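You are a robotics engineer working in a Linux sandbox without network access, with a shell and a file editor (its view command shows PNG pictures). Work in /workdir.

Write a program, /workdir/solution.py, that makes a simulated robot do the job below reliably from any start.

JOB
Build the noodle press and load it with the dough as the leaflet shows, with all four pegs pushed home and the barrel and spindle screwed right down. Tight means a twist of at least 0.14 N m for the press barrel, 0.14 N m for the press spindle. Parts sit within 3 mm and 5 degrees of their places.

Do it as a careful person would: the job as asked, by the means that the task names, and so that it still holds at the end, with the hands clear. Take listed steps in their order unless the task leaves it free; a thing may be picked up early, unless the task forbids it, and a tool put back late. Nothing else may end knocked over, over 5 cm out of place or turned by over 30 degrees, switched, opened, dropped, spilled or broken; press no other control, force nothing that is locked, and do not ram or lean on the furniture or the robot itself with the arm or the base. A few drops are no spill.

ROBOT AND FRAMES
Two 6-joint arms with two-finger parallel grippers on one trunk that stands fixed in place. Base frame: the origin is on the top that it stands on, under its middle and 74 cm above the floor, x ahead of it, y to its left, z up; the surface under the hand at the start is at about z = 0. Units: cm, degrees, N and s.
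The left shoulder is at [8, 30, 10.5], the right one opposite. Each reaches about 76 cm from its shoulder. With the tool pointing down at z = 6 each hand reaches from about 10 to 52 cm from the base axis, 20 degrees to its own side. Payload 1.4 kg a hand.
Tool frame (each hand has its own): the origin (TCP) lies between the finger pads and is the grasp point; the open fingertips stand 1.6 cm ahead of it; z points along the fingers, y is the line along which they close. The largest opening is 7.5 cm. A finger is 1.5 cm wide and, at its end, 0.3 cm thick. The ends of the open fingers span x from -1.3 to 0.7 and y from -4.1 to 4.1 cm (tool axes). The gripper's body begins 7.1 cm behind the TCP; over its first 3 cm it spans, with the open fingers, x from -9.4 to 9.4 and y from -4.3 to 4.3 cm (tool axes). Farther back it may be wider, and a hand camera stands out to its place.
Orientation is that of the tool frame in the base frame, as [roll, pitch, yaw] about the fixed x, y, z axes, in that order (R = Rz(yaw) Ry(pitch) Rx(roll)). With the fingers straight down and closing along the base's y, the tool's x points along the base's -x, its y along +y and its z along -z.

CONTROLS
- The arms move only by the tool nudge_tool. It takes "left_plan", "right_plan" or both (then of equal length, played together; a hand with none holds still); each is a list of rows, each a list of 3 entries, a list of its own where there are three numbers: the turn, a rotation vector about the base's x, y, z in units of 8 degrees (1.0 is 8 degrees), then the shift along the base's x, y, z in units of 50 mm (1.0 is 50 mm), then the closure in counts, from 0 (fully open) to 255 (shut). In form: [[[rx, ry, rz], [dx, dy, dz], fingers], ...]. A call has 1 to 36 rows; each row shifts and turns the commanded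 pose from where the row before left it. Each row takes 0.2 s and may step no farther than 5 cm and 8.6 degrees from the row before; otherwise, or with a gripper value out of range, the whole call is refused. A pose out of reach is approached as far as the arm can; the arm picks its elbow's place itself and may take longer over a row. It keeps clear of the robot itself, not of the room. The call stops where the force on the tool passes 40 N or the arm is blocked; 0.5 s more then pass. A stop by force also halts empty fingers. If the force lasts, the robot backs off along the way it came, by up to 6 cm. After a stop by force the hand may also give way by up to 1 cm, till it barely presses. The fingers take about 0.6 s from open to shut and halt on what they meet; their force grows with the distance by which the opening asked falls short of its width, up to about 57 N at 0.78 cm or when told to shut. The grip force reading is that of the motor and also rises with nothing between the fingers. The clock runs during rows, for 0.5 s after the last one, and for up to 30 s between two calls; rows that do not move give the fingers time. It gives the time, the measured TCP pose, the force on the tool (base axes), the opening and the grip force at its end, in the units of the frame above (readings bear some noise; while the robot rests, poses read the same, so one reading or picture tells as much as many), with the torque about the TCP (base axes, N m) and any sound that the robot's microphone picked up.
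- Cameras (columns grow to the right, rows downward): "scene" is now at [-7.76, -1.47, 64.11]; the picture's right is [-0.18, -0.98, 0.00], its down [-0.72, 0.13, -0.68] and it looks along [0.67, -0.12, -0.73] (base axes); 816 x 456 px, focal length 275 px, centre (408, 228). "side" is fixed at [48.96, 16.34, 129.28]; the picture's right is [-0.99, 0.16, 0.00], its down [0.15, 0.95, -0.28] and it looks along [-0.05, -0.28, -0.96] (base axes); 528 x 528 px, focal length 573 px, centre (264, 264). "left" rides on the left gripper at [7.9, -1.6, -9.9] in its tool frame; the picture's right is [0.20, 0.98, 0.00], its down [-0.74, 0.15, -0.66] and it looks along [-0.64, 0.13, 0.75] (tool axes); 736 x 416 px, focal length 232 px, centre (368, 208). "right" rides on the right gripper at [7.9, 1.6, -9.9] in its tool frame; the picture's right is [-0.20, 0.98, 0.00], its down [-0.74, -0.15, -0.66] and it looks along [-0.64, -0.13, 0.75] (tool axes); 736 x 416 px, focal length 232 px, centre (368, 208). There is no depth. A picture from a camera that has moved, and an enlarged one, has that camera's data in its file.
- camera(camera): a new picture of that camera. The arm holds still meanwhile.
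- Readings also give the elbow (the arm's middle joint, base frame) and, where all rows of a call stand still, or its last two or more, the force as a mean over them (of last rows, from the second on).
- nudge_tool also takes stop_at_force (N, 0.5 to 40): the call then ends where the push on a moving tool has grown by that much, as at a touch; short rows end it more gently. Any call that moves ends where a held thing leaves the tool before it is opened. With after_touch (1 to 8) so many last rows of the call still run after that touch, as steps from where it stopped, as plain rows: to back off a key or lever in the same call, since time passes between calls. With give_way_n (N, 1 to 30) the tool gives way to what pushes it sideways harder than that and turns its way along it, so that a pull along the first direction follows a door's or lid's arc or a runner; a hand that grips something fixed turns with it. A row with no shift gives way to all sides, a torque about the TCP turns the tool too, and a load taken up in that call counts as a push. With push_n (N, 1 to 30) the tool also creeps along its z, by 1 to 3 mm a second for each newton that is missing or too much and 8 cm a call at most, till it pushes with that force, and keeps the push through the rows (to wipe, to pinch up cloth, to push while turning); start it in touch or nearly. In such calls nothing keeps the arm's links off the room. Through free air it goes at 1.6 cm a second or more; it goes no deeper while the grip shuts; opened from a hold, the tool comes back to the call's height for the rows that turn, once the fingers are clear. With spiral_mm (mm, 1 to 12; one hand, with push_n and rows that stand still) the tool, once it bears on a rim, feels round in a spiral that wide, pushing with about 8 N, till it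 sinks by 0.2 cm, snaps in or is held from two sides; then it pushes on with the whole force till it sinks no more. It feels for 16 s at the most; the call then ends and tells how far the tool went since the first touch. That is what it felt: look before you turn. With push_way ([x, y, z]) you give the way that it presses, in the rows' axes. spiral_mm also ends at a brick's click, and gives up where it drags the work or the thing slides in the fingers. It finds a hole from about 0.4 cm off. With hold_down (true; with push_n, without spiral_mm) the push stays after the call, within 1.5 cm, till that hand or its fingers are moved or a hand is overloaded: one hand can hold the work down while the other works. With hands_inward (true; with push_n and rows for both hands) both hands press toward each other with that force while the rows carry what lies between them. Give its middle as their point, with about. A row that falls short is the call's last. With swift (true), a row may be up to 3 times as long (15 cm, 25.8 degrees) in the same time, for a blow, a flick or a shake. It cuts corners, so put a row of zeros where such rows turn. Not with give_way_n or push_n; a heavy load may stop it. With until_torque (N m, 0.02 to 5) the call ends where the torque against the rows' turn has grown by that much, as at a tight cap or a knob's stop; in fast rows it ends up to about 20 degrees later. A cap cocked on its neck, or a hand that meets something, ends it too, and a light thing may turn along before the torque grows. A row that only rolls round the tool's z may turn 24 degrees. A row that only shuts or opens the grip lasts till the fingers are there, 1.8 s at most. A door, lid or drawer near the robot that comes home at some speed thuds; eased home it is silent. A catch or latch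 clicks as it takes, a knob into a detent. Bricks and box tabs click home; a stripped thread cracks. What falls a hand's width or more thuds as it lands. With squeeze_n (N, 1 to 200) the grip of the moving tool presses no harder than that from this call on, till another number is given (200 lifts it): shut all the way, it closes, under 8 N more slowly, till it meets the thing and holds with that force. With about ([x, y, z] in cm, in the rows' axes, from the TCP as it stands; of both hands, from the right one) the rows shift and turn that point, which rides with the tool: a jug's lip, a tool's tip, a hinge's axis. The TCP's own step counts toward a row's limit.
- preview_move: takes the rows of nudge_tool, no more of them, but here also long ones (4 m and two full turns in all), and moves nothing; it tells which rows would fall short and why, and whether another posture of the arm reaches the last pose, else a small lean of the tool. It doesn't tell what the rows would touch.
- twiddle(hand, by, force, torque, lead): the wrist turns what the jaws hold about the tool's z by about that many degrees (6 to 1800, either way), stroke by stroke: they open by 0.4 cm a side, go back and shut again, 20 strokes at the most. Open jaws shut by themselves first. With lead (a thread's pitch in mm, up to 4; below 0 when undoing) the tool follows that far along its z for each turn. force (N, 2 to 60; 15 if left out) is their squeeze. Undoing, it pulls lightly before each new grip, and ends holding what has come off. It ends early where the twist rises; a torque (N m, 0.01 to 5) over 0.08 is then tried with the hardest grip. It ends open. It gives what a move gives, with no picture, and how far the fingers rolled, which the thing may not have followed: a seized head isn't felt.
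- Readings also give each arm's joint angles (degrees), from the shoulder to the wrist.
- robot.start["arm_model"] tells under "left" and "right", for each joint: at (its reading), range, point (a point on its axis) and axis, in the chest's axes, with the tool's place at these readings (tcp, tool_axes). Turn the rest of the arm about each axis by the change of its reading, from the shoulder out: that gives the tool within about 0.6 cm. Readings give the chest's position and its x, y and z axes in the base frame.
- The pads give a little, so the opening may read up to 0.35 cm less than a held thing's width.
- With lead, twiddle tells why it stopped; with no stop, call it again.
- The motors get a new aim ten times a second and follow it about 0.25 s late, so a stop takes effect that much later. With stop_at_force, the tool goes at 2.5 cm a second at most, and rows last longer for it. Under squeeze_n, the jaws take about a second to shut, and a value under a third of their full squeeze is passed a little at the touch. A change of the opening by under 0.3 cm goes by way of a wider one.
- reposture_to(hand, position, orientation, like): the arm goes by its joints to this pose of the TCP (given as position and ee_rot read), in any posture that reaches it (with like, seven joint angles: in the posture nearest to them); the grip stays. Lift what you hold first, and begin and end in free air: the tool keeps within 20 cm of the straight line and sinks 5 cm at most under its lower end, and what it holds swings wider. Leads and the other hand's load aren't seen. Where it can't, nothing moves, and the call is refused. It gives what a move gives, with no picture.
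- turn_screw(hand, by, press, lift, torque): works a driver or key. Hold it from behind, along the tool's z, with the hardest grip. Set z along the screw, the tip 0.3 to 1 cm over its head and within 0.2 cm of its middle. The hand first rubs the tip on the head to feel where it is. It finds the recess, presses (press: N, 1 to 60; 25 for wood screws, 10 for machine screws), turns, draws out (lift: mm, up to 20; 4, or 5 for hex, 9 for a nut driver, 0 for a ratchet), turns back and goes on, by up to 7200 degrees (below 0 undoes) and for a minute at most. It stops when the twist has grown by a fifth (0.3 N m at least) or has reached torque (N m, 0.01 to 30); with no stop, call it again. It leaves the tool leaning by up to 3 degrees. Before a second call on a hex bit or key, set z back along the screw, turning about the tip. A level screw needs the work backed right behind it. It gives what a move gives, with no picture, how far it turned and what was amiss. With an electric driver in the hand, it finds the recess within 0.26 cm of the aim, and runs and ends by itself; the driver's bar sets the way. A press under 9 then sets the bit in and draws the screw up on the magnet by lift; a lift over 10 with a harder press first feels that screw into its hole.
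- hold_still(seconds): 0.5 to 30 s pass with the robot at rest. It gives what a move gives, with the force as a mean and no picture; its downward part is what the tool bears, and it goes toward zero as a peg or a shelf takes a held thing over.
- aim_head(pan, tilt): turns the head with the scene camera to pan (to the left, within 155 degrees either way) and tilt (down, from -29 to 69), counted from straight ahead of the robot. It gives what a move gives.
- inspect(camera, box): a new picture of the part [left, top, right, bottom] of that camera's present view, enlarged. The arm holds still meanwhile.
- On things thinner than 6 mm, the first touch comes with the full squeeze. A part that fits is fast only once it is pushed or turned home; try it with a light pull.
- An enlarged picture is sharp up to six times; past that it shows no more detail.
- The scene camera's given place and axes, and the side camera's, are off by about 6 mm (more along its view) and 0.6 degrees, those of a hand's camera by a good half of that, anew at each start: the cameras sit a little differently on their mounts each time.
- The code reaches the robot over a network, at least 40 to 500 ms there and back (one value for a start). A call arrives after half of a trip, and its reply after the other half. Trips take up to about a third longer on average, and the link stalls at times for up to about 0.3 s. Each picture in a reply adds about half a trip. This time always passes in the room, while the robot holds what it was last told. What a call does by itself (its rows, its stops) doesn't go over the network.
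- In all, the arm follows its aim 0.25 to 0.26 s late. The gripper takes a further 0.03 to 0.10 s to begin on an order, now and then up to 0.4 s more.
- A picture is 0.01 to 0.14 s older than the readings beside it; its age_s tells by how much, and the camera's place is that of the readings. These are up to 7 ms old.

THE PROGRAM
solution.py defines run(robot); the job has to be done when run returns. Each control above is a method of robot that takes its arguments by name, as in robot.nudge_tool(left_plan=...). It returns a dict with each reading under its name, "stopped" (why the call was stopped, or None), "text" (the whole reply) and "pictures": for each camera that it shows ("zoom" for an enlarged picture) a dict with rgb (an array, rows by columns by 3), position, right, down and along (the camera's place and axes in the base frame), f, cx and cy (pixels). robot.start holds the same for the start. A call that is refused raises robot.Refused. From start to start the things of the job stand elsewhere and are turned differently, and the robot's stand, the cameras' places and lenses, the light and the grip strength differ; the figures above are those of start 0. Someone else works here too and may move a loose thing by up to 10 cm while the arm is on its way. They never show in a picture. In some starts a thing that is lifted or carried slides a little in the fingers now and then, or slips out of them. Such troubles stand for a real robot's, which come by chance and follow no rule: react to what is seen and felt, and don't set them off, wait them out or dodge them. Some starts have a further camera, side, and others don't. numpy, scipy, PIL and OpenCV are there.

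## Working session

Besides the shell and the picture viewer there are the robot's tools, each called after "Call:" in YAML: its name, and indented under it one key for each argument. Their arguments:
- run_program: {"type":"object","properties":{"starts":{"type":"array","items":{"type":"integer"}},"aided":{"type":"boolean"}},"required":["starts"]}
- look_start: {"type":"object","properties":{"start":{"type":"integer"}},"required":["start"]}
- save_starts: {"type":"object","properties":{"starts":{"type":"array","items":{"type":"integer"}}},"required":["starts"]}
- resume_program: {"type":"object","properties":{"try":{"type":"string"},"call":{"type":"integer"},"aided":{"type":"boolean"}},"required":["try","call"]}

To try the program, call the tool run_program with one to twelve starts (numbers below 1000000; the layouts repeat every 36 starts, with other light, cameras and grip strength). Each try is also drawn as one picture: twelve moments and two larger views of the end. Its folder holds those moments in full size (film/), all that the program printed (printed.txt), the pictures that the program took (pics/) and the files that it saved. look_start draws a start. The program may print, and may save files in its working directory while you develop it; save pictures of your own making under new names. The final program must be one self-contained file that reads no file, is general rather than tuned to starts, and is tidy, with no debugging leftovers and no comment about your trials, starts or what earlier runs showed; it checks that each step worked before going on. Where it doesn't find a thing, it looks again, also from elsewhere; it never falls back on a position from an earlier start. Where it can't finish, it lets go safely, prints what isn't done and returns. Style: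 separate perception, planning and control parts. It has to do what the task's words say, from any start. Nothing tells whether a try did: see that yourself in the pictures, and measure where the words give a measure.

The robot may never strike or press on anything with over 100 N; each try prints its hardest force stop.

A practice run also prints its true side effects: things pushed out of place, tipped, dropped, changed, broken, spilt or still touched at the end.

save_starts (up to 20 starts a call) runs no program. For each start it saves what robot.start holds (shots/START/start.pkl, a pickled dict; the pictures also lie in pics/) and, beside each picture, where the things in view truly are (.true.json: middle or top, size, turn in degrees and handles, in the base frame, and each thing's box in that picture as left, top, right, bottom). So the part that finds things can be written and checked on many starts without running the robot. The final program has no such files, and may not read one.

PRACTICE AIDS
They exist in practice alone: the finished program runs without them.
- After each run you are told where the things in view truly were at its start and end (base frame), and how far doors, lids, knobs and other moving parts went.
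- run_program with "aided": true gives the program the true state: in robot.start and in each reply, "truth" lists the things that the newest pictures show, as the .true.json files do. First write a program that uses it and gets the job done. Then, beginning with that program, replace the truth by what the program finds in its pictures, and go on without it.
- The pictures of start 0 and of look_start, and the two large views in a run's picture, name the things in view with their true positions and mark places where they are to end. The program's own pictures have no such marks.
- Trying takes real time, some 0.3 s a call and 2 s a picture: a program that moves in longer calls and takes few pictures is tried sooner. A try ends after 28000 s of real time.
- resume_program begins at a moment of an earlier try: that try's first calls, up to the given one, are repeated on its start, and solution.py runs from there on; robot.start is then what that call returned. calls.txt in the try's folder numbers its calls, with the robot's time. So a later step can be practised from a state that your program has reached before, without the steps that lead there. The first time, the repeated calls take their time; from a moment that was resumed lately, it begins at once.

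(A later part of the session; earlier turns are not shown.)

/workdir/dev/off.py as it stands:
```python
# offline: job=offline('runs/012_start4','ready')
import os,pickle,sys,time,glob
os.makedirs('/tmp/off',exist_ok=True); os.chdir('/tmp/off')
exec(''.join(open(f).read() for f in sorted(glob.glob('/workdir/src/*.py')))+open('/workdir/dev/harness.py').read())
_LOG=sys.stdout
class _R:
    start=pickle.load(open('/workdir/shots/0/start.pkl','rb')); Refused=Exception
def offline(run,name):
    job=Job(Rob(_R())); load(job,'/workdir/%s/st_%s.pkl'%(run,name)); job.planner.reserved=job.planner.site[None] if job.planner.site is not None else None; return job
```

```bash
cd /workdir; cat src/70_skills.py src/32_finder.py; cat dev/r1.py dev/b.sh
```

```text
# ======================================================================
# Control: taking, carrying and setting down
# ======================================================================

class Hands:
    """The skills that move parts about the table."""

    def __init__(self, robot):
        self.robot, self.world = robot, World()
        self.arms = [Arm(robot, 'left'), Arm(robot, 'right')]
        self.eyes = Eyes(robot, self.world, self.arms)
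        self.planner = Planner(self.world, self.arms)

    def fold_arms(self):
        """Draws both arms in and up, out of the scene camera's way, before anything is known of the table."""
        for arm in self.arms:
            heading = arm.q[0]
            arm.set_opening(OPEN)
            for posture in ([heading, -18, 85, 80, 90, 0], np.r_[heading, FOLDED], Planner.PARK):
                arm.follow(np.array([posture]))

    def travel(self, arm, goal, opening=None):
        """Goes to a posture by a free way; the other arm makes room first."""
        for other in self.arms:
            if other is not arm:
                self.park(other)
        self.go(arm, goal, opening)

    def room(self, arm):
        other = self.other(arm)
        return Room(arm.model, self.world.bodies() + [(arm_shape(other.model, other.q), ORIGIN)])

    def go(self, arm, goal, opening=None):
        way = self.room(arm).route(arm.aim, goal, max(arm.opening, opening or 0), arm.load_points())
        if opening:
            arm.set_opening(opening)
        arm.follow(way[1:], 0.7 if arm.held else 1.0)

    def other(self, arm):
        return self.arms[1 - self.arms.index(arm)]

    @staticmethod
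    def is_parked(arm):
        return np.abs(arm.aim - Planner.PARK).max() < 2

    def park(self, arm):
        if not self.is_parked(arm):
            self.go(arm, Planner.PARK)

    def calibrate(self, arm):
        """Lets the hand camera see the table from several postures, to learn the arm's errors."""
        tray = self.world.one(FRAME_TRAY if arm.side == 'left' else FITTINGS_TRAY)
        base = self.world.one(BASE) or tray
        good = 0
        for target, variant in ((tray, 0), (tray, 1), (base, 2), (base, 1), (tray, 2), (base, 0), (tray, 3)):
            for posture in self.planner.viewpoints(arm, target.centre, variant)[:1]:
                self.travel(arm, posture, OPEN)
                if not arm.fingers_seen:
                    arm.fingers_seen = self.eyes.calibrate_fingers(arm)
                good += self.eyes.look(arm)
            if good == 4:
                return
        if good < 2:
            raise Stuck('the %s hand camera does not show the things on the table' % arm.side)

    def calibrate_arms(self):
        for arm in self.arms:
            self.calibrate(arm)

    def search(self, spots, blind):
        """Searches with the hands' cameras while parts are missing, first where the scene camera is blind."""
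        worth = np.where(blind, 1.0, 0.06)
        options = self.world.missing() and [(arm, q, self.eyes.near_sight(arm, q, spots))
                                            for arm in self.arms for q in self.planner.lookouts(arm)]
        for _ in range(16):
            if not self.world.missing() or not options:
                return
            gains = [worth @ shown * (0.7 if self.is_parked(arm) else 1.0) for arm, _, shown in options]
            arm, q, shown = options.pop(int(np.argmax(gains)))
            worth[shown] *= 0.15
            try:
                self.travel(arm, q, OPEN)
            except Stuck:
                continue
            self.eyes.search_near(arm)

    def clear_hands(self):
        """Gets both hands empty and out of the way."""
        for arm in self.arms:
            if not self.is_parked(arm):
                self.planner.shunned.append(arm.tool)
                arm.slide(self.room(arm).way_out(arm.tool, arm.opening, arm.load_points()))
            if arm.held:
                self.put_down(arm, self.planner.spot_for(arm))
        for arm in self.arms:
            self.park(arm)

    def approach(self, arm, part, hold):
        """Brings the open hand before a part and looks at it; gives the hold as it is now."""
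        opening = opening_for(hold.grip.width)
        self.travel(arm, arm.model.solve(hold.back), opening)
        for _ in range(3):
            before = part.T
            if not self.eyes.look(arm, part, apply(part.T, part.shape.vertices()) if part.kind.bulk < 12 else None):
                raise Mishap('the %s is not where it was' % part.kind.name, part)
            motion = part.T @ inverse(before)
            hold = hold._replace(tool=motion @ hold.tool, back=motion @ hold.back, part=motion @ hold.part)
            move, turn = distance_between(arm.tool, hold.back)
            if move > 1.5 or turn > 12 or tilt_of(motion) > 7:
                raise Mishap('the %s is not as it was' % part.kind.name)
            if move < 0.6 and turn < 4:
                break
            arm.slide(hold.back)
        return hold

    def pick(self, arm, part, hold):
        kind, hold = part.kind, self.approach(arm, part, hold)
        way_in = step_between(hold.tool, hold.back)
        arm.settle(moved(hold.tool, way_in * 0.4), 0.15, 2)
        arm.slide(moved(hold.tool, way_in * 0.03), 0.2)
        if arm.off(hold.tool) > 0.25:
            arm.slide(moved(hold.tool, way_in * 0.03), 0.2)
        if kind is BASE:      # its ring is so low that the fingertips have to rest on the board
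            arm.slide(shift(-0.4 * UP) @ hold.tool, 0.1, False)
        arm.shut(kind.squeeze)
        if not -0.55 - kind.give < arm.opening - hold.grip.width < (0.14 if tilt_of(hold.part) < 4 else 0.35):
            gripped = arm.opening
            arm.open(opening_for(max(gripped, hold.grip.width)))
            arm.slide(hold.back)
            raise Mishap('the fingers shut to %.1f cm on the %s' % (gripped, kind.name), part if gripped < 0.4 else None)
        planned = inverse(hold.grip.pose)
        off = step_between(planned, inverse(arm.tool) @ hold.part) * [0, 1, 0, 1, 0, 1]
        self.world.things.remove(part)
        part.T, arm.grip = moved(planned, off), hold.grip
        arm.carry(part)
        lift = lift_for(kind, hold.part, self.world.bodies())
        arm.slide(shift(lift * UP) @ hold.tool, 0.15 if kind is BASE else 0.3)

    def put_down(self, arm, T):
        """Sets the held part on the table at T."""
        part = arm.held
        for _ in range(3):
            grip = arm.grip
            hold, = self.planner.on_table(arm, part, T, [grip])
            if np.isinf(hold.cost):
                raise Mishap('the %s cannot be set down there' % part.kind.name)
            self.travel(arm, arm.model.solve(shift(lift_for(part.kind) * UP) @ hold.tool))
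            self.eyes.look(arm)
            if arm.grip is grip:
                break
        tool = hold.part @ inverse(part.T)
        arm.settle(shift(0.8 * UP) @ tool, 0.3, 2)
        arm.slide(shift(-0.12 * UP) @ tool, 0.15, False)
        self.release(arm, tool @ inverse(hold.tool) @ hold.back, FINGER_GAP)
        part.T = hold.part
        if tilt_of(part.T) < 1:
            self.world.set_on_floor(part, UP)
            self.world.things.append(part)
        else:
            self.eyes.search_near(arm)

    def release(self, arm, back, gap):
        """Lets the surface take the held part's weight, opens, and backs off."""
        arm.carry(None)
        arm.follow(arm.aim[None], 0.2, False)
        arm.open(opening_for(arm.grip.width, gap))
        arm.slide(back)

    def make(self, move):
        self.pick(move.arm, move.part, move.take)
        if move.put is not None:
            self.put_down(move.arm, move.put)


# ======================================================================
# Perception: finding things
# ======================================================================

# Mean and spread of log(red / green), log(green / blue) and log(green), against the grey of the table.
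COLOURS = {'red wood': ((0.42, 0.33, -0.75), (0.075, 0.12, 0.65)),
           'pale wood': ((0.27, 0.50, -0.2), (0.055, 0.085, 0.6)),
           'tray wood': ((0.16, 0.29, -0.1), (0.04, 0.06, 0.5)),
           'dark wood': ((0.18, 0.09, -1.0), (0.07, 0.09, 0.4)),
           'brass': ((0.33, 1.25, -0.4), (0.16, 0.36, 0.9)),
           'white': ((0.02, 0.05, 0.5), (0.05, 0.09, 0.35)),
           'shaded white': ((0.02, 0.05, 0.0), (0.1, 0.2, 0.8)),
           'steel': ((0.0, -0.01, -0.3), (0.04, 0.05, 0.8))}
TABLE = np.array([(-6, -74), (68, 68)])


def grid(low, high, step):
    xs, ys = (np.arange(a, b + step / 2, step) for a, b in zip(low, high))
    return np.stack(np.meshgrid(xs, ys, [0.0]), -1).reshape(-1, 3)


class Colours:
    """How well each pixel of a view matches each material, from 0 to 1."""

    def __init__(self, view):
        self.view = view
        self.logs = np.log(cv2.GaussianBlur(view.rgb, (0, 0), 0.8).astype(np.float32) + 4)
        table = grid((5, -55), (66, 55), 1.0)
        table = table[view.inside(view.project(table)) & (view.local(table)[:, 2] > 3)]
        table = table[~view.covered(table)]
        values = sample(self.logs, view.project(table)[None])[0] if len(table) > 200 else self.logs[::8, ::8]
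        values = values.reshape(-1, 3)
        for tolerance in (0.3, 0.1):
            self.grey = np.median(values, 0) if tolerance < 0.2 else np.zeros(3)
            tint = np.ptp(values - self.grey, axis=1)
            values = values[tint <= max(tolerance, np.percentile(tint, 5))]
        self.grey = np.median(values, 0)

    def match(self, colour, points):
        """The match at the pixels of points, given as an array of shape (rows, columns, 3)."""
        pixels = self.view.project(points)
        cells = np.clip(np.round(pixels), 0, self.view.size - 1).astype(int)
        red, green, blue = np.moveaxis(self.logs[cells[..., 1], cells[..., 0]] - self.grey, -1, 0)
        mean, width = COLOURS[colour]
        off = sum(((value - m) / w) ** 2 for value, m, w in zip((red - green, green - blue, green), mean, width))
        return np.where(self.view.inside(pixels, 0), 1 / (1 + (off / 5) ** 3), 0.0)


def resting_spread(world, thing, move, turn):
    """How far a thing's pose may be off: it lies flat, unless it lies across a tray's rim."""
    corners = apply(thing.T, thing.shape.vertices())
    floors = world.floor_at(corners[corners[:, 2] < corners[:, 2].min() + 1.2])
    leans = thing.kind in KIT and (np.ptp(floors) > 0 or 4 < tilt_of(thing.T) < 170)
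    tilt, rise = (5.0, 0.35) if leans else (0.15, 0.04)
    if thing.kind.period == 0 and abs(thing.T[2, 2]) > 0.9:
        turn = 0.01
    return spread((tilt, tilt, turn), (move, move, rise))


def edge_on_spread(T, move):
    """How far a post may be off; as it is gripped edge-on, a picture then tells little of its distance and turn."""
    axes = np.kron(np.eye(2), T[:3, :3])
    return axes @ spread((0.15, 0.15, 0.3), (move, 0.04, 0.04)) @ axes.T


class Finder:
    """Finds things in a view by their colours and edges."""

    def __init__(self, view, world):
        self.view, self.world, self.colours = view, world, Colours(view)

    def guesses(self, kind, rest, area):
        """The few poses in an area at which a thing that rests so looks most likely."""
        view, size = self.view, np.ptp(apply(rest, kind.shape.vertices()), axis=0)
        step = float(np.clip(size[:2].min() / 8, 0.4, 0.7)) if kind in KIT else 1.0
        spots = grid(*area, step)
        spots = spots[self.world.over_table(spots, 1.5)]
        spots[:, 2] = self.world.floor_at(spots) * (kind in KIT)
        if kind.bulk < 12:
            spots = np.concatenate([spots] + [apply(T, grid((-11.5, -half), (11.5, half), step))
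                                              for T, half in self.world.ledges()])
        middles = spots + UP * size[2] / 2
        around = grid((-1, -1), (1, 1), 1) * size[:2].min() * 0.3
        likely = (self.colours.match(kind.colour, middles[:, None] + around).mean(1) > 0.15)
        spots = spots[likely & (view.local(middles)[:, 2] > 4)]
        spots = spots[~view.covered(spots + UP * size[2] / 2)]
        if kind.period == 0 and abs(rest[2, 2]) > 0.9:
            sight_lines = spots - view.eye
            poses = shift(spots) @ rot_z(np.arctan2(sight_lines[:, 1], sight_lines[:, 0]) / RAD) @ rest
        else:
            pace = min(15.0, 1.5 * step / (size[:2].max() / 2) / RAD)
            yaws = np.arange(0, kind.period if rest is ORIGIN else 360, pace) if kind in KIT else np.arange(-130, -50, pace)
            poses = (shift(spots)[:, None] @ rot_z(yaws) @ rest).reshape(-1, 4, 4)
        colour = np.concatenate([self.colours.match(kind.colour, apply(some, kind.core)).mean(1)
                                 for some in np.array_split(poses, len(poses) // 5000 + 1)])
        chosen = np.argsort(-colour)[:12000]
        chosen = chosen[colour[chosen] > 0.3]
        poses, score = poses[chosen], np.sqrt(colour[chosen])
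        eyes = (inverse(poses) @ np.r_[view.eye, 1])[:, :3]
        _, groups = np.unique(np.round(unit(eyes) * 4) @ [1, 10, 100], return_inverse=True)
        for group in np.unique(groups):
            members = np.flatnonzero(groups == group)
            points, tangents, weights = kind.shape.visible_edges(eyes[members].mean(0), 90)
            pixels = view.project(apply(poses[members], points))
            ahead = view.project(apply(poses[members], points + 0.1 * tangents))
            edges = view.edge_map(0.75 * step * view.pixels_per_cm(poses[members[0], :3, 3]))
            score[members] *= edges.at(pixels, ahead - pixels) @ weights / weights.sum()
        picks = []
        if kind is POST and rest is ORIGIN:
            picks = [tray.T @ slot for tray in self.world.all(FRAME_TRAY) for slot in RACK]
        while len(picks) < 2 + 2 * KIT.get(kind, 1) and len(score) and score.max() > 0.04:
            picks.append(poses[score.argmax()])
            near = np.linalg.norm(poses[:, :3, 3] - picks[-1][:3, 3], axis=1) < 3 * step
            score[near & (np.sum(poses[:, :3, :3] * picks[-1][:3, :3], (1, 2)) > 2)] = 0
        return picks

    def rate(self, thing, others):
        """Lays a thing on the view's edges, and tells how well the view bears it out, from 0 to 1."""
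        sight = Sight(self.view, thing.shape, thing, [(other.shape, other) for other in others])
        doubt = resting_spread(self.world, thing, 0.5, min(25, 150 / thing.kind.bulk))
        quality = locate([sight], thing, [doubt, doubt], (0.35, 0.15))
        if thing.kind is SPINDLE:
            quality = find_bar([sight], thing)
        if not thing.upright():
            self.world.set_on_floor(thing, self.view.eye - thing.centre)
        return quality * self.looks_like(thing, sight)

    def looks_like(self, thing, sight):
        """Near 1 if enough of the thing is in sight and has its colour."""
        core = apply(thing.T, thing.kind.core)
        seen = self.view.inside(self.view.project(core)) & ~sight.hidden(core)
        if seen.mean() < 0.3:
            return 0.0
        colour = self.colours.match(thing.kind.colour, core[seen]).mean()
        return float(min(1.0, 0.15 + 1.2 * colour) * min(1.0, 0.55 + 0.6 * seen.mean()))

    def shows(self, points, without=None):
        """Which points the view shows, for all that is known to stand in the way."""
        others = [(thing.shape, thing) for thing in self.world.things if thing is not without]
        hidden = Sight(self.view, None, None, others).hidden(points)
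        return self.view.inside(self.view.project(points)) & (self.view.local(points)[:, 2] > 3) & ~hidden

    def review(self):
        """Forgets the parts that the view should show and doesn't, and follows those that have shifted."""
        for thing in list(self.world.things):
            if self.shows(apply(thing.T, thing.kind.core), thing).mean() > (0.6 if thing.kind in KIT else 0.2):
                seen = copy.copy(thing)
                if self.rate(seen, [other for other in self.world.things if other is not thing]) < 0.42:
                    if thing.kind in KIT:
                        self.world.things.remove(thing)
                elif length(seen.centre - thing.centre) > 0.5:
                    thing.T = seen.T

    def find_trays(self):
        """Finds both trays, and from them how high and how level the camera truly is."""
        trays = [Thing(kind, T) for kind, ys in ((FRAME_TRAY, (5, 66)), (FITTINGS_TRAY, (-60, -5)))
                 for T in self.guesses(kind, ORIGIN, np.c_[(24, 50), ys])[:1]]
        for tray in trays:
            tray.cov = resting_spread(self.world, tray, 3, 8)
        self.view.camera.cov = spread(0.7, 0.7)
        qualities = fit([Sight(self.view, tray.shape, tray) for tray in trays], (1.2, 0.8, 0.5, 0.3, 0.15))
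        self.view.camera.cov = None
        self.world.things += [Thing(tray.kind, tray.T) for tray, quality in zip(trays, qualities) if quality > 0.4]

    def find(self, wanted, area=TABLE):
        """Adds to the world what it finds of the wanted kinds, up to so many of each."""
        wanted, added = dict(wanted), []
        for lying, good in ((False, 0.54), (True, 0.6)):
            found = []
            for kind in (kind for kind, count in wanted.items() if count > 0):
                for rest in kind.rests[1:] if lying else kind.rests[:1]:
                    found += [self.world.new_thing(kind, T) for T in self.guesses(kind, rest, area)]
            rated = [(self.rate(thing, self.world.things), thing) for thing in found]
            for score, thing in sorted(rated, key=lambda pair: -pair[0] - 0.004 * pair[1].kind.bulk):
                if score > good - 0.1 and wanted[thing.kind] > 0 and not self.clashes(thing):
                    if self.rate(thing, self.world.things) > good and not self.clashes(thing):
                        self.world.things.append(thing)
                        added.append(thing)
                        wanted[thing.kind] -= not self.world.doubts_about(thing)
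        return added

    def clashes(self, thing):
        """Whether a thing would be off the table, inside another, or only another's picture."""
        core, eye = apply(thing.T, thing.kind.core), self.view.eye
        holders = [tray for tray in self.world.all(FITTINGS_TRAY)
                   if thing.kind is SPINDLE and thing.upright() and length(apply(tray.T, SOCKET) - thing.T[:3, 3]) < 1.5]
        for shape, T in self.world.bodies(holders):
            if np.mean(Obstacles([(shape, T)]).gap(core[:, None]) < -0.1) > (0.3 if shape is LEAFLET else 0.15):
                return True
        behind = eye + 2 * (core - eye)
        for other in self.world.things:
            if other.kind.colour == thing.kind.colour or (thing.kind is DIE and other.kind in (BED, BEAM, BASE)):
                back = inverse(other.T)
                if other.shape.hides(apply(back, eye), apply(back, behind)).mean() > 0.6:
                    return True
        return False
Job.TRIES=7
def _id(seat): return LEAFLET_ORDER.index(seat)
wrapm(Builder,'fit_part',lambda s,r,dt,seat: dump(s,'s%02d'%_id(seat)))
for _n in ('push_home','screw_down'): wrapm(Builder,_n,lambda s,r,dt,seat: dump(s,'t%02d'%_id(seat)))
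def run(robot):
    job=Job(Rob(robot))
    try:
        at=resume(job)
        if not at:
            job.get_ready(); dump(job,'ready'); at='ready'
        if at=='ready':
            job.insist(job.place_base); dump(job,'base')
        job.planner.reserved=job.planner.site[None]
        done=len(job.world.seated)
        if at[0]=='s' and (LEAFLET_ORDER[done-1].kind is PEG or LEAFLET_ORDER[done-1].kind in TURNING_GRIPS): done-=1
        job.steps_left=LEAFLET_ORDER[done:]
        job.assemble(); job.withdraw(); log('DONE'); print('DONE')
    except Exception: log(_tb.format_exc()); print(_tb.format_exc()[-100:])
#!/bin/sh
# builds solution.py from src, the harness and a dev script
cd /workdir; cat src/*.py dev/harness.py "$@" > solution.py; python -c "import ast;ast.parse(open('/workdir/solution.py').read())"
```

```bash
cd /workdir; cat src/40_eyes.py src/60_arm.py
```

```text
# ======================================================================
# Perception: looking with the robot's cameras
# ======================================================================

def camera_pose(picture):
    T = shift(picture['position'])
    T[:3, :3] = Rotation.from_matrix(np.c_[picture['right'], picture['down'], picture['along']]).as_matrix()
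    return T


def stitch(wide, tiles, zoom):
    """One large picture from a wide one and enlarged parts of it."""
    size = tuple(np.round(np.array(wide['rgb'].shape[1::-1]) * zoom).astype(int))
    rgb = cv2.resize(wide['rgb'], size, interpolation=cv2.INTER_CUBIC)
    cx, cy, f = wide['cx'] * zoom, wide['cy'] * zoom, wide['f'] * zoom
    for tile in tiles:
        k = tile['f'] / f
        M = np.array([[k, 0, tile['cx'] - 0.5 - k * (cx - 0.5)], [0, k, tile['cy'] - 0.5 - k * (cy - 0.5)]])
        cv2.warpAffine(tile['rgb'], M, size, rgb, cv2.INTER_LINEAR | cv2.WARP_INVERSE_MAP, cv2.BORDER_TRANSPARENT)
    return {'rgb': rgb, 'f': f, 'cx': cx, 'cy': cy}


class Eyes:
    """Keeps the world and the arms' models up to date with what the cameras show."""
    SEEN, HELD = 0.45, 0.3      # how well a view has to bear out a thing on the table, and one in the hand
    NEAR = 30.0      # a hand's camera finds things up to so far away

    def __init__(self, robot, world, arms):
        self.robot, self.world, self.arms = robot, world, arms
        self.scene = None      # the scene camera; the head stays where it is, so its pose is learnt once
        self.lenses = {camera: View(picture, None) for camera, picture in robot.start['pictures'].items()}

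    def picture(self, camera):
        return self.robot.camera(camera=camera)['pictures'][camera]

    def enlarged(self, camera, view, low, high):
        """An enlarged picture that takes in these corners (pixels) of a camera's view."""
        size = view.size * np.clip(np.max((high - low) / view.size), 0.17, 1.0)
        corner = np.clip((low + high - size) / 2, 0, view.size - size)
        box = [int(round(value)) for value in np.r_[corner, corner + size]]
        return self.robot.inspect(camera=camera, box=box)['pictures']['zoom']

    def arm_covers(self, without=None):
        covers = [(arm_shape(arm.model, arm.q), ORIGIN, 0.4) for arm in self.arms if arm is not without]
        return covers + [(ARM_FEET, ORIGIN, 0.3)]

    def survey(self, area=TABLE):
        """A sharp view of an area of the table by the scene camera."""
        wide = self.picture('scene')
        self.scene = self.scene or Estimate(camera_pose(wide))
        view = self.lenses['scene'] = View(wide, self.scene)
        pixels = view.project(np.r_[grid(*area, 2.0), [(52, np.clip(y, *area[:, 1]), 26) for y in (0, 60)]])
        low, high = np.clip([pixels.min(0), pixels.max(0)], 0, view.size)
        zoom = 8 / 3
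        tile = view.size / zoom
        xs, ys = (np.linspace(a, max(a, b - t), int(np.ceil((b - a) / t))) for a, b, t in zip(low, high, tile))
        tiles = [self.enlarged('scene', view, np.array(corner), corner + tile) for corner in itertools.product(xs, ys)]
        return View(stitch(wide, tiles, zoom), self.scene, self.arm_covers())

    def sights(self, view, estimates):
        """A sight for each thing whose middle is in view; estimates maps things to their poses."""
        pairs = [(thing.shape, estimate) for thing, estimate in estimates.items()]
        sights = {}
        for thing, estimate in estimates.items():
            points = apply(estimate.T, thing.shape.vertices())
            if np.any(view.inside(view.project(points), -150) & (view.local(points)[:, 2] > 3)):
                sights[thing] = Sight(view, thing.shape, estimate, [pair for pair in pairs if pair[1] is not estimate])
        return sights

    def map_table(self):
        """Finds trays and parts afresh, and settles the scene camera's pose by all of them together."""
        self.scene, self.world.things = None, []
        view = self.survey()
        finder = Finder(view, self.world)
        finder.find_trays()
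        finder.find(KIT)
        for thing in self.world.things:
            thing.cov = resting_spread(self.world, thing, 2, 8)
        self.scene.cov = spread(0.3, 0.3)
        fit(list(self.sights(view, {thing: thing for thing in self.world.things}).values()))
        for estimate in self.world.things + [self.scene]:
            estimate.cov = None
        self.world.rack_posts()
        return self.blind_spots(finder)

    def review_table(self):
        """Looks the table over anew; gives the spots on it that the scene camera doesn't show."""
        finder = Finder(self.survey(), self.world)
        finder.review()
        finder.find(self.world.missing())
        self.world.rack_posts()
        return self.blind_spots(finder)

    def blind_spots(self, finder):
        spots = grid(*TABLE, 2.5) + UP
        spots = spots[self.world.over_table(spots, 1.5) & (Obstacles(self.world.bodies()).gap(spots[:, None]) > 0.5)]
        return spots, ~finder.shows(spots)

    def search_near(self, arm):
        """Looks for the missing parts with a hand's camera."""
        views = self.hand_views(arm)
        self.place_camera(arm, views)
        eye = views[0].eye[:2]
        area = np.clip([eye - self.NEAR, eye + self.NEAR], *TABLE)
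        Finder(views[0], self.world).find(self.world.missing(), area)

    def near_sight(self, arm, q, spots):
        """Which spots a hand's camera would show from close by, with the arm in a posture."""
        camera = Estimate(arm.model.tool(q) @ arm.model.mount)
        covers = [(shape, T, 0.0) for shape, T in self.world.bodies()] + [(hand_shape(OPEN), arm.model.tool(q), 0.5)]
        view = self.lenses[arm.side].seen_from(camera, covers)
        view.riders = []
        shown = (view.inside(view.project(spots), 30) & (view.local(spots)[:, 2] > 3)
                 & (np.linalg.norm(spots[:, :2] - view.eye[:2], axis=1) < self.NEAR - 3))
        shown[shown] = ~view.covered(spots[shown])
        return shown

    def calibrate_fingers(self, arm):
        """Learns how the hand camera sits from its picture of the open fingers."""
        mount = Estimate(arm.model.mount, spread(0.3, 0.3))
        sight = Sight(View(self.picture(arm.side), mount), finger_outline(), Estimate(ORIGIN))
        align([sight], mount)
        quality, = fit([sight], (0.3, 0.15, 0.1), {mount: arm.model.mount})
        if quality > self.SEEN:
            arm.model.mount = mount.T
        return quality > self.SEEN

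    def hand_views(self, arm, focus=None):
        """The hand camera's view, and an enlarged one of the points of focus."""
        camera, back = arm.model.camera(arm.q), inverse(arm.model.mount)
        riders = [(hand_shape(arm.opening), back, 0.12)]
        views = [View(self.picture(arm.side), camera, self.arm_covers(arm), riders)]
        self.lenses[arm.side] = views[0]
        if focus is not None:
            pixels = views[0].project(focus)
            picture = self.enlarged(arm.side, views[0], pixels.min(0) - 25, pixels.max(0) + 25)
            views.append(View(picture, camera, views[0].covers, riders))
        return views

    def measure_held(self, arm, views):
        """Corrects where the held part sits in the hand; gives how well the views show it."""
        held, to_tool = arm.held, inverse(arm.tool)
        covers = [(thing.shape, to_tool @ thing.T, 0.1) for thing in self.world.things]
        sights = [Sight(view.seen_from(Estimate(arm.model.mount), covers), held.shape, held) for view in views]
        firm = (0.8, 0.4, 0.8)      # a part seen end-on hardly shows its lean, so that is trusted till it has slipped
        doubts = [spread(firm, (0.15, 0.06, 0.15)), spread(firm, (0.8, 0.1, 0.8)), spread((3, 12, 5), (0.7, 0.15, 0.7))]
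        if held.kind.give:      # its squashed outline says little about its distance
            axis = np.r_[0, 0, 0, held.T[:3, 2]]
            doubts = [spread(0.5, 0.02) + np.outer(axis, axis) * slide ** 2 for slide in (0.15, 0.5)] + doubts[2:]
        held.T = arm.taken
        quality = locate(sights, held, doubts, (0.35, 0.18, 0.09), 0.5 if held.kind.give else 0.62)
        if quality < self.HELD:
            held.T = arm.taken
        if np.any(np.greater(distance_between(arm.taken, held.T), (0.45, 2))):
            arm.taken = held.T
        if np.any(np.greater(distance_between(inverse(arm.grip.pose), held.T), (0.8, 7))):
            arm.grip = arm.grip._replace(pose=inverse(held.T))
        for view in views:
            view.riders.append((held.shape, inverse(arm.model.mount) @ held.T, 0.1))
        return quality

    def place_camera(self, arm, views, loose=()):
        """Fits the hand camera to the known things, and teaches the arm's model; loose things don't count."""
        camera = views[0].camera
        start, doubt = camera.T, camera.cov
        for press in filter(self.world.is_press, self.world.things):
            press.T = level(shift(-press.T[2, 3] * UP) @ press.T)
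        best = None
        for wide in (False, True):
            estimates = {thing: Estimate(thing.T, resting_spread(self.world, thing, 0.2, 0.7))
                         for thing in self.world.things}
            for thing in loose:
                if thing and (wide or not self.world.is_press(thing)):
                    estimates[thing].cov = resting_spread(self.world, thing, 1.0, 8)
            by_view = [self.sights(view, estimates) for view in views]
            camera.T, camera.cov = start, 4 * doubt
            if wide:
                align(list(by_view[0].values()), camera)
            camera.cov = doubt
            sights = [sight for sights in by_view for sight in sights.values()]
            fit(sights, (0.5, 0.25, 0.1), {camera: start})
            weight = sum(sight.weights.sum() for sight in sights)
            quality = sum(sight.weights @ sight.support for sight in sights) / (weight + 10)
            if best is None or quality > best[0]:
                best = quality, camera.T, camera.cov, estimates, by_view
            if quality > 0.62:
                break
        quality, camera.T, camera.cov, estimates, by_view = best
        if quality > 0.35:
            arm.model.learn(arm.q, camera)
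        else:
            camera.T = start
        camera.cov = None
        return quality, estimates

    def measure(self, thing, views, doubts):
        """Corrects a thing's pose if the views show it; gives how well they do."""
        estimate = Estimate(thing.T)
        others = [(other.shape, other) for other in self.world.things if other is not thing]
        sights = [Sight(view, thing.shape, estimate, others) for view in views]
        quality = locate(sights, estimate, doubts, (0.4, 0.2, 0.09), 0.66)
        if thing.kind is SPINDLE:
            quality = find_bar(sights, estimate)
        if quality > self.SEEN:
            thing.T = estimate.T
            if not thing.upright():
                self.world.set_on_floor(thing, views[0].eye - thing.centre)
        return quality

    def look(self, arm, thing=None, focus=None):
        """Looks with a hand's camera; tells whether it shows the held part, and the thing if one is given."""
        views = self.hand_views(arm, focus)
        if arm.held and self.measure_held(arm, views) < self.HELD:
            return False
        edge_on = thing and thing.kind is POST and thing.upright()
        quality, estimates = self.place_camera(arm, views, [] if edge_on else [thing])
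        if not thing:
            return bool(arm.held) or quality > self.SEEN
        before, thing.T = thing.T, estimates[thing].T
        if edge_on:
            for tray in self.world.all(FRAME_TRAY):
                thing.T = racked(thing.T, estimates[tray].T)
            doubts = [edge_on_spread(thing.T, move) for move in (0.25, 0.8)]
        else:
            near = (0.2, 0.8) if self.world.is_press(thing) else (0.4, 3)
            doubts = [resting_spread(self.world, thing, *size) for size in (near, (0.8, min(15, 80 / thing.kind.bulk)))]
        if self.measure(thing, views, doubts) > self.SEEN:
            return True
        thing.T = before
        return False

    def head_view(self, focus):
        """An enlarged view of some points by the scene camera, whose pose may be corrected by what it shows."""
        wide = self.lenses['scene']
        pixels = wide.project(focus)
        picture = self.enlarged('scene', wide, pixels.min(0) - 15, pixels.max(0) + 15)
        return View(picture, Estimate(self.scene.T, spread(0.2, 0.3)), self.arm_covers())

    def look_from_head(self, arm, focus):
        """Measures the held part against the press with the scene camera; tells whether it shows both."""
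        if self.measure_held(arm, self.hand_views(arm)) < self.HELD:
            return False
        press, view = self.world.one(BASE), self.head_view(focus)
        head, hand = view.camera, arm.model.camera(arm.q)
        load = Shape().joined(arm.held.shape, inverse(arm.model.mount) @ arm.held.T)
        sights = [Sight(view, press.shape, press, [(load, hand)]), Sight(view, load, hand, [(press.shape, press)])]
        expected = {head: head.T, hand: hand.T}
        align(sights[:1], head, 400)
        align(sights[1:], hand, 400)
        seen = min(fit(sights, (0.4, 0.2, 0.1), expected)) > self.SEEN
        if seen:
            arm.model.learn(arm.q, hand)
        return seen

    def look_at_seat(self, arm, seat, place, doubts):
        """Measures a part that is expected at a place in the base's frame; gives its pose there, or None."""
        press, taken = self.world.one(BASE), self.world.seated.get(seat)
        corners = apply(press.T @ place, seat.kind.shape.vertices())
        views = self.hand_views(arm, corners if seat.kind.bulk < 12 else None)
        self.world.set_seat(seat, place)
        self.place_camera(arm, views, [press])
        self.measure(press, views, [spread((0.15, 0.15, 0.8), (0.2, 0.2, 0.06)), spread((0.2, 0.2, 2), (0.5, 0.5, 0.1))])
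        self.world.set_seat(seat, None)
        part = Thing(seat.kind, press.T @ place)
        quality = self.measure(part, views, doubts)
        found = inverse(press.T) @ part.T
        if taken is None or not seat.holds(found):
            quality *= Finder(views[0], self.world).looks_like(part, Sight(views[0], None, None, [(press.shape, press)]))
        self.world.set_seat(seat, taken)
        return found if quality > self.SEEN and seat.distance(found) > -0.45 else None

    def dough_in_barrel(self):
        """Whether the scene camera shows the dough's white top down in the barrel."""
        press = self.world.one(BASE)
        view = self.head_view(apply(press.T, press.shape.vertices()))
        sights = [Sight(view, press.shape, press)]
        align(sights, view.camera, 400)
        fit(sights)
        eye = apply(inverse(press.T), view.eye)
        top = grid((-1.2, -1.2), (1.2, 1.2), 0.2) + PLUNGER_Z * UP
        mouth = top + (eye - top) * (BARREL_TOP - PLUNGER_Z) / (eye[2] - PLUNGER_Z)
        top = top[(np.hypot(*top[:, :2].T) < 1.3) & (np.hypot(*mouth[:, :2].T) < 1.7)]
        return Colours(view).match('shaded white', apply(press.T, top)[None]).mean() > 0.5


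# ======================================================================
# Control: one arm
# ======================================================================

LOST = 'left the tool'      # the robot's words for a held thing that has slipped


class Mishap(Exception):
    """Something went otherwise than planned; a new look and another try may mend it."""

    def __init__(self, text, suspect=None):
        super().__init__(text)
        self.suspect = suspect      # a thing that isn't where it was thought to be


class Arm:
    """Moves an arm to true poses, making up for the lag of its joints."""
    ROW = np.array([3.8, 6.5, 12.0])      # cm, degrees of the tool and degrees of a joint in a row at full pace
    GIVE = np.array([0.72, 0.72, 0.72, 5.7, 5.7, 5.7])      # degrees that a joint gives for each N m

    def __init__(self, robot, side):
        self.robot, self.side, self.model = robot, side, ArmModel(side)
        self.linkage = self.model.linkage
        self.q = None
        self.read(robot.start)
        self.command = self.linkage.tool(self.q)
        self.aim = self.q                   # the posture last asked for
        self.sense = np.zeros(6)            # the way that each joint last turned
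        self.friction = np.array([0.22, 0.3, 0.25, 0.4, 0.27, 0.27])
        self.trim = np.zeros(6)
        self.fingers = 0
        self.held = None                    # a thing whose pose is given in the tool's frame
        self.grip = None
        self.taken = self.gripped = None    # the held thing's pose and the opening when it last came to rest
        self.fingers_seen = False

    def read(self, reply):
        roll, pitch, yaw = reply[self.side + '_ee_rot']
        q = self.linkage.solve(shift(reply[self.side + '_position']) @ rot_z(yaw) @ rot_y(pitch) @ rot_x(roll))
        if not np.isfinite(q).all():
            q = np.delete(reply[self.side + '_joint angles'], 2)
        if self.q is not None:
            self.model.travel(self.q, q)
        self.q, self.opening = q, reply[self.side + '_opening']
        self.torque = np.array(reply[self.side + '_wrist_torque'])

    @property
    def tool(self):
        return self.model.tool(self.q)

    def carry(self, thing):
        self.held, self.taken, self.gripped = thing, thing and thing.T, self.opening
        self.model.load = thing.kind.weight if thing else 0.0

    def load_points(self):
        return apply(self.held.T, self.held.kind.skin) if self.held else None

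    def droop(self, q):
        return self.GIVE * (self.linkage.gravity(q, self.model.load) - self.linkage.gravity(q, 0.0))

    def commands_for(self, postures):
        return self.linkage.tool(np.clip(postures - self.droop(postures), self.linkage.LOW, self.linkage.HIGH))

    def send(self, commands, **options):
        """Plays commanded poses, one to a row. A few rows that the robot cuts short are passed over."""
        patience = 4
        while len(commands):
            commands = self.within_rows(commands)
            some = commands[:36]
            steps = step_between(np.r_[self.command[None], some[:-1]], some)
            rows = [[(step[:3] / (8 * RAD)).tolist(), (step[3:] / 5).tolist(), self.fingers] for step in steps]
            try:
                reply = self.robot.nudge_tool(**{self.side + '_plan': rows}, **options)
            except self.robot.Refused as refusal:
                reply = dict(self.robot.hold_still(seconds=0.5), stopped=str(refusal))
            self.read(reply)
            stopped, short = reply['stopped'], re.search(r'out of reach.*?row (\d+)', reply['text'])
            self.command = self.commands_for(self.q) if stopped or short else some[-1]
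            if LOST in (stopped or '') and not self.held and patience:      # it is known, or no part was carried
                commands, patience = commands[int(re.search(r'row (\d+)|$', stopped)[1] or 1) - 1:], patience - 1
                continue
            commands = commands[int(short[1]) + 1 if short else 36:]
            patience -= bool(short)
            if short and not (patience > 0 and len(commands)):
                stopped = 'the arm fell short of a pose'
            if self.held and LOST in (stopped or ''):
                self.read(self.robot.hold_still(seconds=2))
            if self.held and self.opening < max(self.gripped - 0.7, self.gripped / 2):
                self.carry(None)
                stopped = stopped or 'the part has left the fingers'
            if stopped:
                self.aim, self.trim, self.sense = self.q, np.zeros(6), np.zeros(6)
                self.command = self.commands_for(self.q)
                raise Mishap(stopped)

    def timed(self, postures, pace):
        """Postures for rows along a chain of postures, starting and ending gently."""
        fine = np.concatenate([np.linspace(a, b, int(np.abs(b - a).max() / 2) + 1, endpoint=False)
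                               for a, b in zip(postures, postures[1:])] + [postures[-1:]])
        tools = self.linkage.tool(fine)
        steps = step_between(tools[:-1], tools[1:])
        sizes = np.c_[np.linalg.norm(steps[:, 3:], axis=1), np.linalg.norm(steps[:, :3], axis=1) / RAD,
                      np.abs(np.diff(fine, axis=0)).max(1)]
        clock = np.r_[0, np.cumsum((sizes / self.ROW).max(1) / pace + 1e-9)]
        for count in itertools.count(1):
            speeds = np.minimum(1, np.minimum(np.arange(1, count + 1), np.arange(count, 0, -1)) / 3.5)
            if speeds.sum() >= clock[-1]:
                times = np.cumsum(speeds) * clock[-1] / speeds.sum()
                return np.stack([np.interp(times, clock, column) for column in fine.T], 1)

    def follow(self, postures, pace=1.0, free=True, **options):
        """Goes through postures. free says that the move ends touching nothing, so that its lag tells something."""
        start = self.aim
        rows = self.timed(np.r_[start[None], postures], pace)
        lags, anchor = [], start
        for q in rows:
            turned = np.abs(q - anchor) > 0.07
            self.sense = np.where(turned, np.sign(q - anchor), self.sense)
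            anchor = np.where(turned, q, anchor)
            lags.append(self.friction * self.sense + self.trim * np.exp(-(length(q - start) / 25) ** 2))
        self.trim = lags[-1] - self.friction * self.sense
        self.aim = rows[-1]
        commands = self.commands_for(rows + lags)
        self.send(np.r_[commands, commands[-1:]], **options)
        if free:
            miss, far = self.aim - self.q, np.abs(self.aim - start) > 2
            lesson = np.clip(0.2 * miss * self.sense, -0.06, 0.06) * far
            self.friction = np.clip(self.friction + lesson, 0.08, 0.9)
            unexplained = miss - np.clip(0.5 * miss, -0.2, 0.2)
            self.trim = np.clip(self.trim + unexplained - lesson * self.sense, -3, 3)

    def within_rows(self, commands):
        """The commands, with poses put between those that lie too far apart for one row."""
        chain = np.r_[self.command[None], commands]
        steps = step_between(chain[:-1], chain[1:])
        counts = np.maximum(np.linalg.norm(steps[:, 3:], axis=1) / 4.9, np.linalg.norm(steps[:, :3], axis=1) / RAD / 8.4)
        return np.concatenate([moved(T, np.outer(np.arange(1, n + 1) / n, step))
                               for T, step, n in zip(chain, steps, counts.astype(int) + 1)])

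    def trace(self, poses, pace=0.4, free=True, **options):
        """Moves the tool through true poses."""
        postures = self.model.solve(poses)
        if np.any(self.linkage.margin(postures) < -3):
            raise Mishap('a pose is out of reach')
        self.follow(postures, pace, free, **options)

    def slide(self, T, pace=0.4, free=True, **options):
        """Moves the tool straight to a true pose."""
        self.trace(straight(self.model.tool(self.aim), T), pace, free, **options)

    def shake_loose(self):
        """Rocks the joints less and less, which leaves them in the middle of their friction's play."""
        swing = np.outer((1, -0.8, 0.6, -0.45, 0.3, -0.15, 0, 0), (2 * self.friction + 0.2) * (1, 1, -1, 1, 1, 1))
        self.sense = np.zeros(6)
        self.send(self.commands_for(self.aim + self.trim + swing))
        self.trim = np.clip(self.trim + 0.8 * (self.aim - self.q), -3, 3)

    def settle(self, T, tolerance=0.1, tries=3):
        """Slides to a pose in free air, and corrects what the joints' friction leaves over."""
        self.slide(T)
        for _ in range(tries):
            if self.off(T) < tolerance:
                break
            self.shake_loose()

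    def off(self, T):
        """How far the fingers, and what they hold, are from where they would be with the tool at T."""
        points = np.array([(0, -3, 1), (0, 3, 1)])
        if self.held:
            points = np.r_[points, apply(self.held.T, self.held.shape.vertices())]
        return np.linalg.norm(apply(self.tool, points) - apply(T, points), axis=1).max()

    def set_opening(self, opening):
        """The fingers take this opening during the next move."""
        self.fingers = int(round(255 * (1 - min(opening, OPEN) / OPEN)))

    def open(self, opening):
        self.set_opening(opening)
        self.send(np.array([self.command] * 2))

    def shut(self, squeeze):
        self.set_opening(0.0)
        for _ in range(4):
            before = self.opening
            self.send(np.array([self.command] * 3), squeeze_n=squeeze)
            if squeeze > 8 or abs(self.opening - before) < 0.05:
                break
```

```bash
cd /workdir; export OMP_NUM_THREADS=1; cat dev/dry.py dev/inject.py dev/sv.py; (timeout 550 python dev/dry.py 0 10 23 2>&1 | tail -70)
```

```text
exec(open('/workdir/dev/off.py').read())
import json
NAMES={'press base':BASE,'press post':POST,'steel bowl':BOWL,'press bed':BED,'noodle die':DIE,'rice dough':DOUGH,'press plunger':PLUNGER,'press beam':BEAM,'press peg':PEG,'press barrel':BARREL,'press spindle':SPINDLE,'fittings tray':FITTINGS_TRAY,'frame tray':FRAME_TRAY}
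def truth_world(s):
    seen={}
    for f in glob.glob('/workdir/shots/%d/pics/*.true.json'%s):
        for t in json.load(open(f))['things']:
            if t['name'] in NAMES: seen[(t['name'],tuple(t['centre']))]=t
    out=[]
    for t in seen.values():
        k=NAMES[t['name']]; T=shift(t['centre'])@rot_z(t['yaw'])@shift(-k.shape.middle())
        if k not in KIT: T[2,3]=0
        out.append(Thing(k,T))
    return out
def fresh(s):
    job=Job(Rob(_R())); job.world.things[:]=truth_world(s)
    for a in job.arms: a.q=a.aim=Planner.PARK.copy()
    return job
def dry(s):
    global _LOG
    _LOG=open('/dev/null','w')
    job=fresh(s); P=job.planner; W=job.world; out=[]; t=time.process_time()
    miss=dict(W.missing())
    try:
        P.choose_site(); out.append(ps(P.site)[:-6]+' cpu%.0f'%(time.process_time()-t))
        for _ in range(12):
            way=P.way_for_base(); mv,tn=distance_between(way[0],way[-1]); arrived=mv<1.5 and tn<6
            ob=P.in_the_way(way[:1] if arrived else way)
            if ob: m=P.move_off_site(ob[0]); ob[0].T=m.put; out.append('off:'+ob[0].kind.name)
            elif arrived: break
            else: m=P.move_along(way); W.one(BASE).T=m.put[-1]; out.append('base%s%.0f'%(m.arm.side[0],m.cost))
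        P.site=W.one(BASE).T; P.reserved=P.site[None]
        for seat in LEAFLET_ORDER:
            txt=seat.kind.name[:4]
            if W.all(seat.kind):
                for _ in range(4):
                    m=P.move_to_seat(seat); txt+=m.arm.side[0].upper()+'%.0f'%m.cost
                    if m.put is None: W.things.remove(m.part); break
                    m.part.T=m.put
            W.set_seat(seat,seat.pose)
            if seat.kind is PEG: a,h=P.pinch_for(seat); txt+='p%.0f'%total(h)
            if seat.kind in TURNING_GRIPS: u=P.turning_for(seat); txt+='t%.0f/%.0f'%(u.span,u.cost)
            out.append(txt)
    except Stuck as e: out.append('STUCK '+str(e))
    print(s,[k.name for k in miss] or '',' '.join(out),'cpu %.0f'%(time.process_time()-t),flush=True)
if __name__=='__main__':
    for s in sys.argv[1:]: dry(int(s))
DROPS={17:['peg','peg'],18:['plunger','dough'],13:['post','barrel'],0:['spindle','peg','die'],1:['beam','bed','bowl'],2:['post','plunger','spindle'],4:['peg','peg','peg'],7:['barrel','dough','spindle'],8:['beam','die','post']}
_START=int(_os.getcwd().split('_start')[-1].split('_')[0]); _DROP=list(DROPS.get(_START,[])); _RND=np.random.default_rng(_START+1); _LASTD=[None]
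_go0=Hands.go
def _go(self,arm,goal,opening=None):
    if arm.held and arm.held.kind.name in _DROP and _LASTD[0]!=len(self.steps_left):
        _DROP.remove(arm.held.kind.name); _LASTD[0]=len(self.steps_left)
        way=self.room(arm).route(arm.aim,goal,arm.opening,arm.load_points())
        fine=np.concatenate([joint_line(a,b) for a,b in zip(way,way[1:])]); k=int(_RND.uniform(.1,.85)*len(fine))+1
        arm.follow(fine[1:k+1],.7); log('INJECT drop',arm.held.kind.name,ps(arm.tool@arm.held.T))
        f=int(255*(1-min(arm.opening+1.2,7.5)/7.5)); z=[[0,0,0],[0,0,0]]
        self.robot.nudge_tool(**{arm.side+'_plan':[z+[f]]*4})
        arm.follow(fine[k:k+4] if k+1<len(fine) else fine[-1:],.7); arm.send(np.array([arm.command]*4))
    _go0(self,arm,goal,opening)
Hands.go=_go
exec(open('/workdir/dev/off.py').read())
import json
def pic(path):
    d=json.load(open(path+'.json')); d['rgb']=cv2.imread(path+'.png')[...,::-1].copy(); return d
def survey_of(run,n=None):
    "wide picture and its tiles"
    D='/workdir/runs/%s/pics/'%run
    ks=sorted(int(os.path.basename(f).split('_')[0]) for f in glob.glob(D+'*_scene.png'))
    k=ks[1] if n is None else ks[n] if n<0 else min(ks,key=lambda x:abs(x-n))
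    wide=pic(D+'%03d_scene'%k); tiles=[]
    for j in range(k+1,k+14):
        if not os.path.exists(D+'%03d_zoom.png'%j): break
        tiles.append(pic(D+'%03d_zoom'%j))
    return wide,tiles
def parked():
    job=Job(Rob(_R()))
    for a in job.arms: a.q=a.aim=Planner.PARK.copy()
    return job
def first_view(job,run):
    wide,tiles=survey_of(run); job.eyes.scene=Estimate(camera_pose(wide))
    return View(stitch(wide,tiles,8/3),job.eyes.scene,job.eyes.arm_covers())
0  (33.50 -9.00 0.00 y77.3 cpu8 baser3 postL1 postL1 bowlR1 bedR1 pegR5R3p1 pegR6L3p0 dieR1 barrR0t45/4 dougR1 plunR1 beamR4 pegR2p1 pegR5L1p0 spinR0t90/2 cpu 14
10  (33.50 10.00 0.00 y104.0 cpu8 off:bowl off:plunger basel3 postL1 postL1 bowlL1 bedL1 pegL3p1 pegL6R3p0 dieL1 barrR0t45/4 dougR2 plunL0 beamL1 pegR5L1p1 pegR2p0 spinR1t90/2 cpu 15
23  (32.00 2.00 0.00 y83.1 cpu10 basel0 postL1 postL1 bowlR1 bedL0 pegR6L3p1 pegR5R3p1 dieL1 barrR1t45/4 dougR2 plunR1 beamL3 pegL2p1 pegR5R2p1 spinR1t90/2 cpu 17
```

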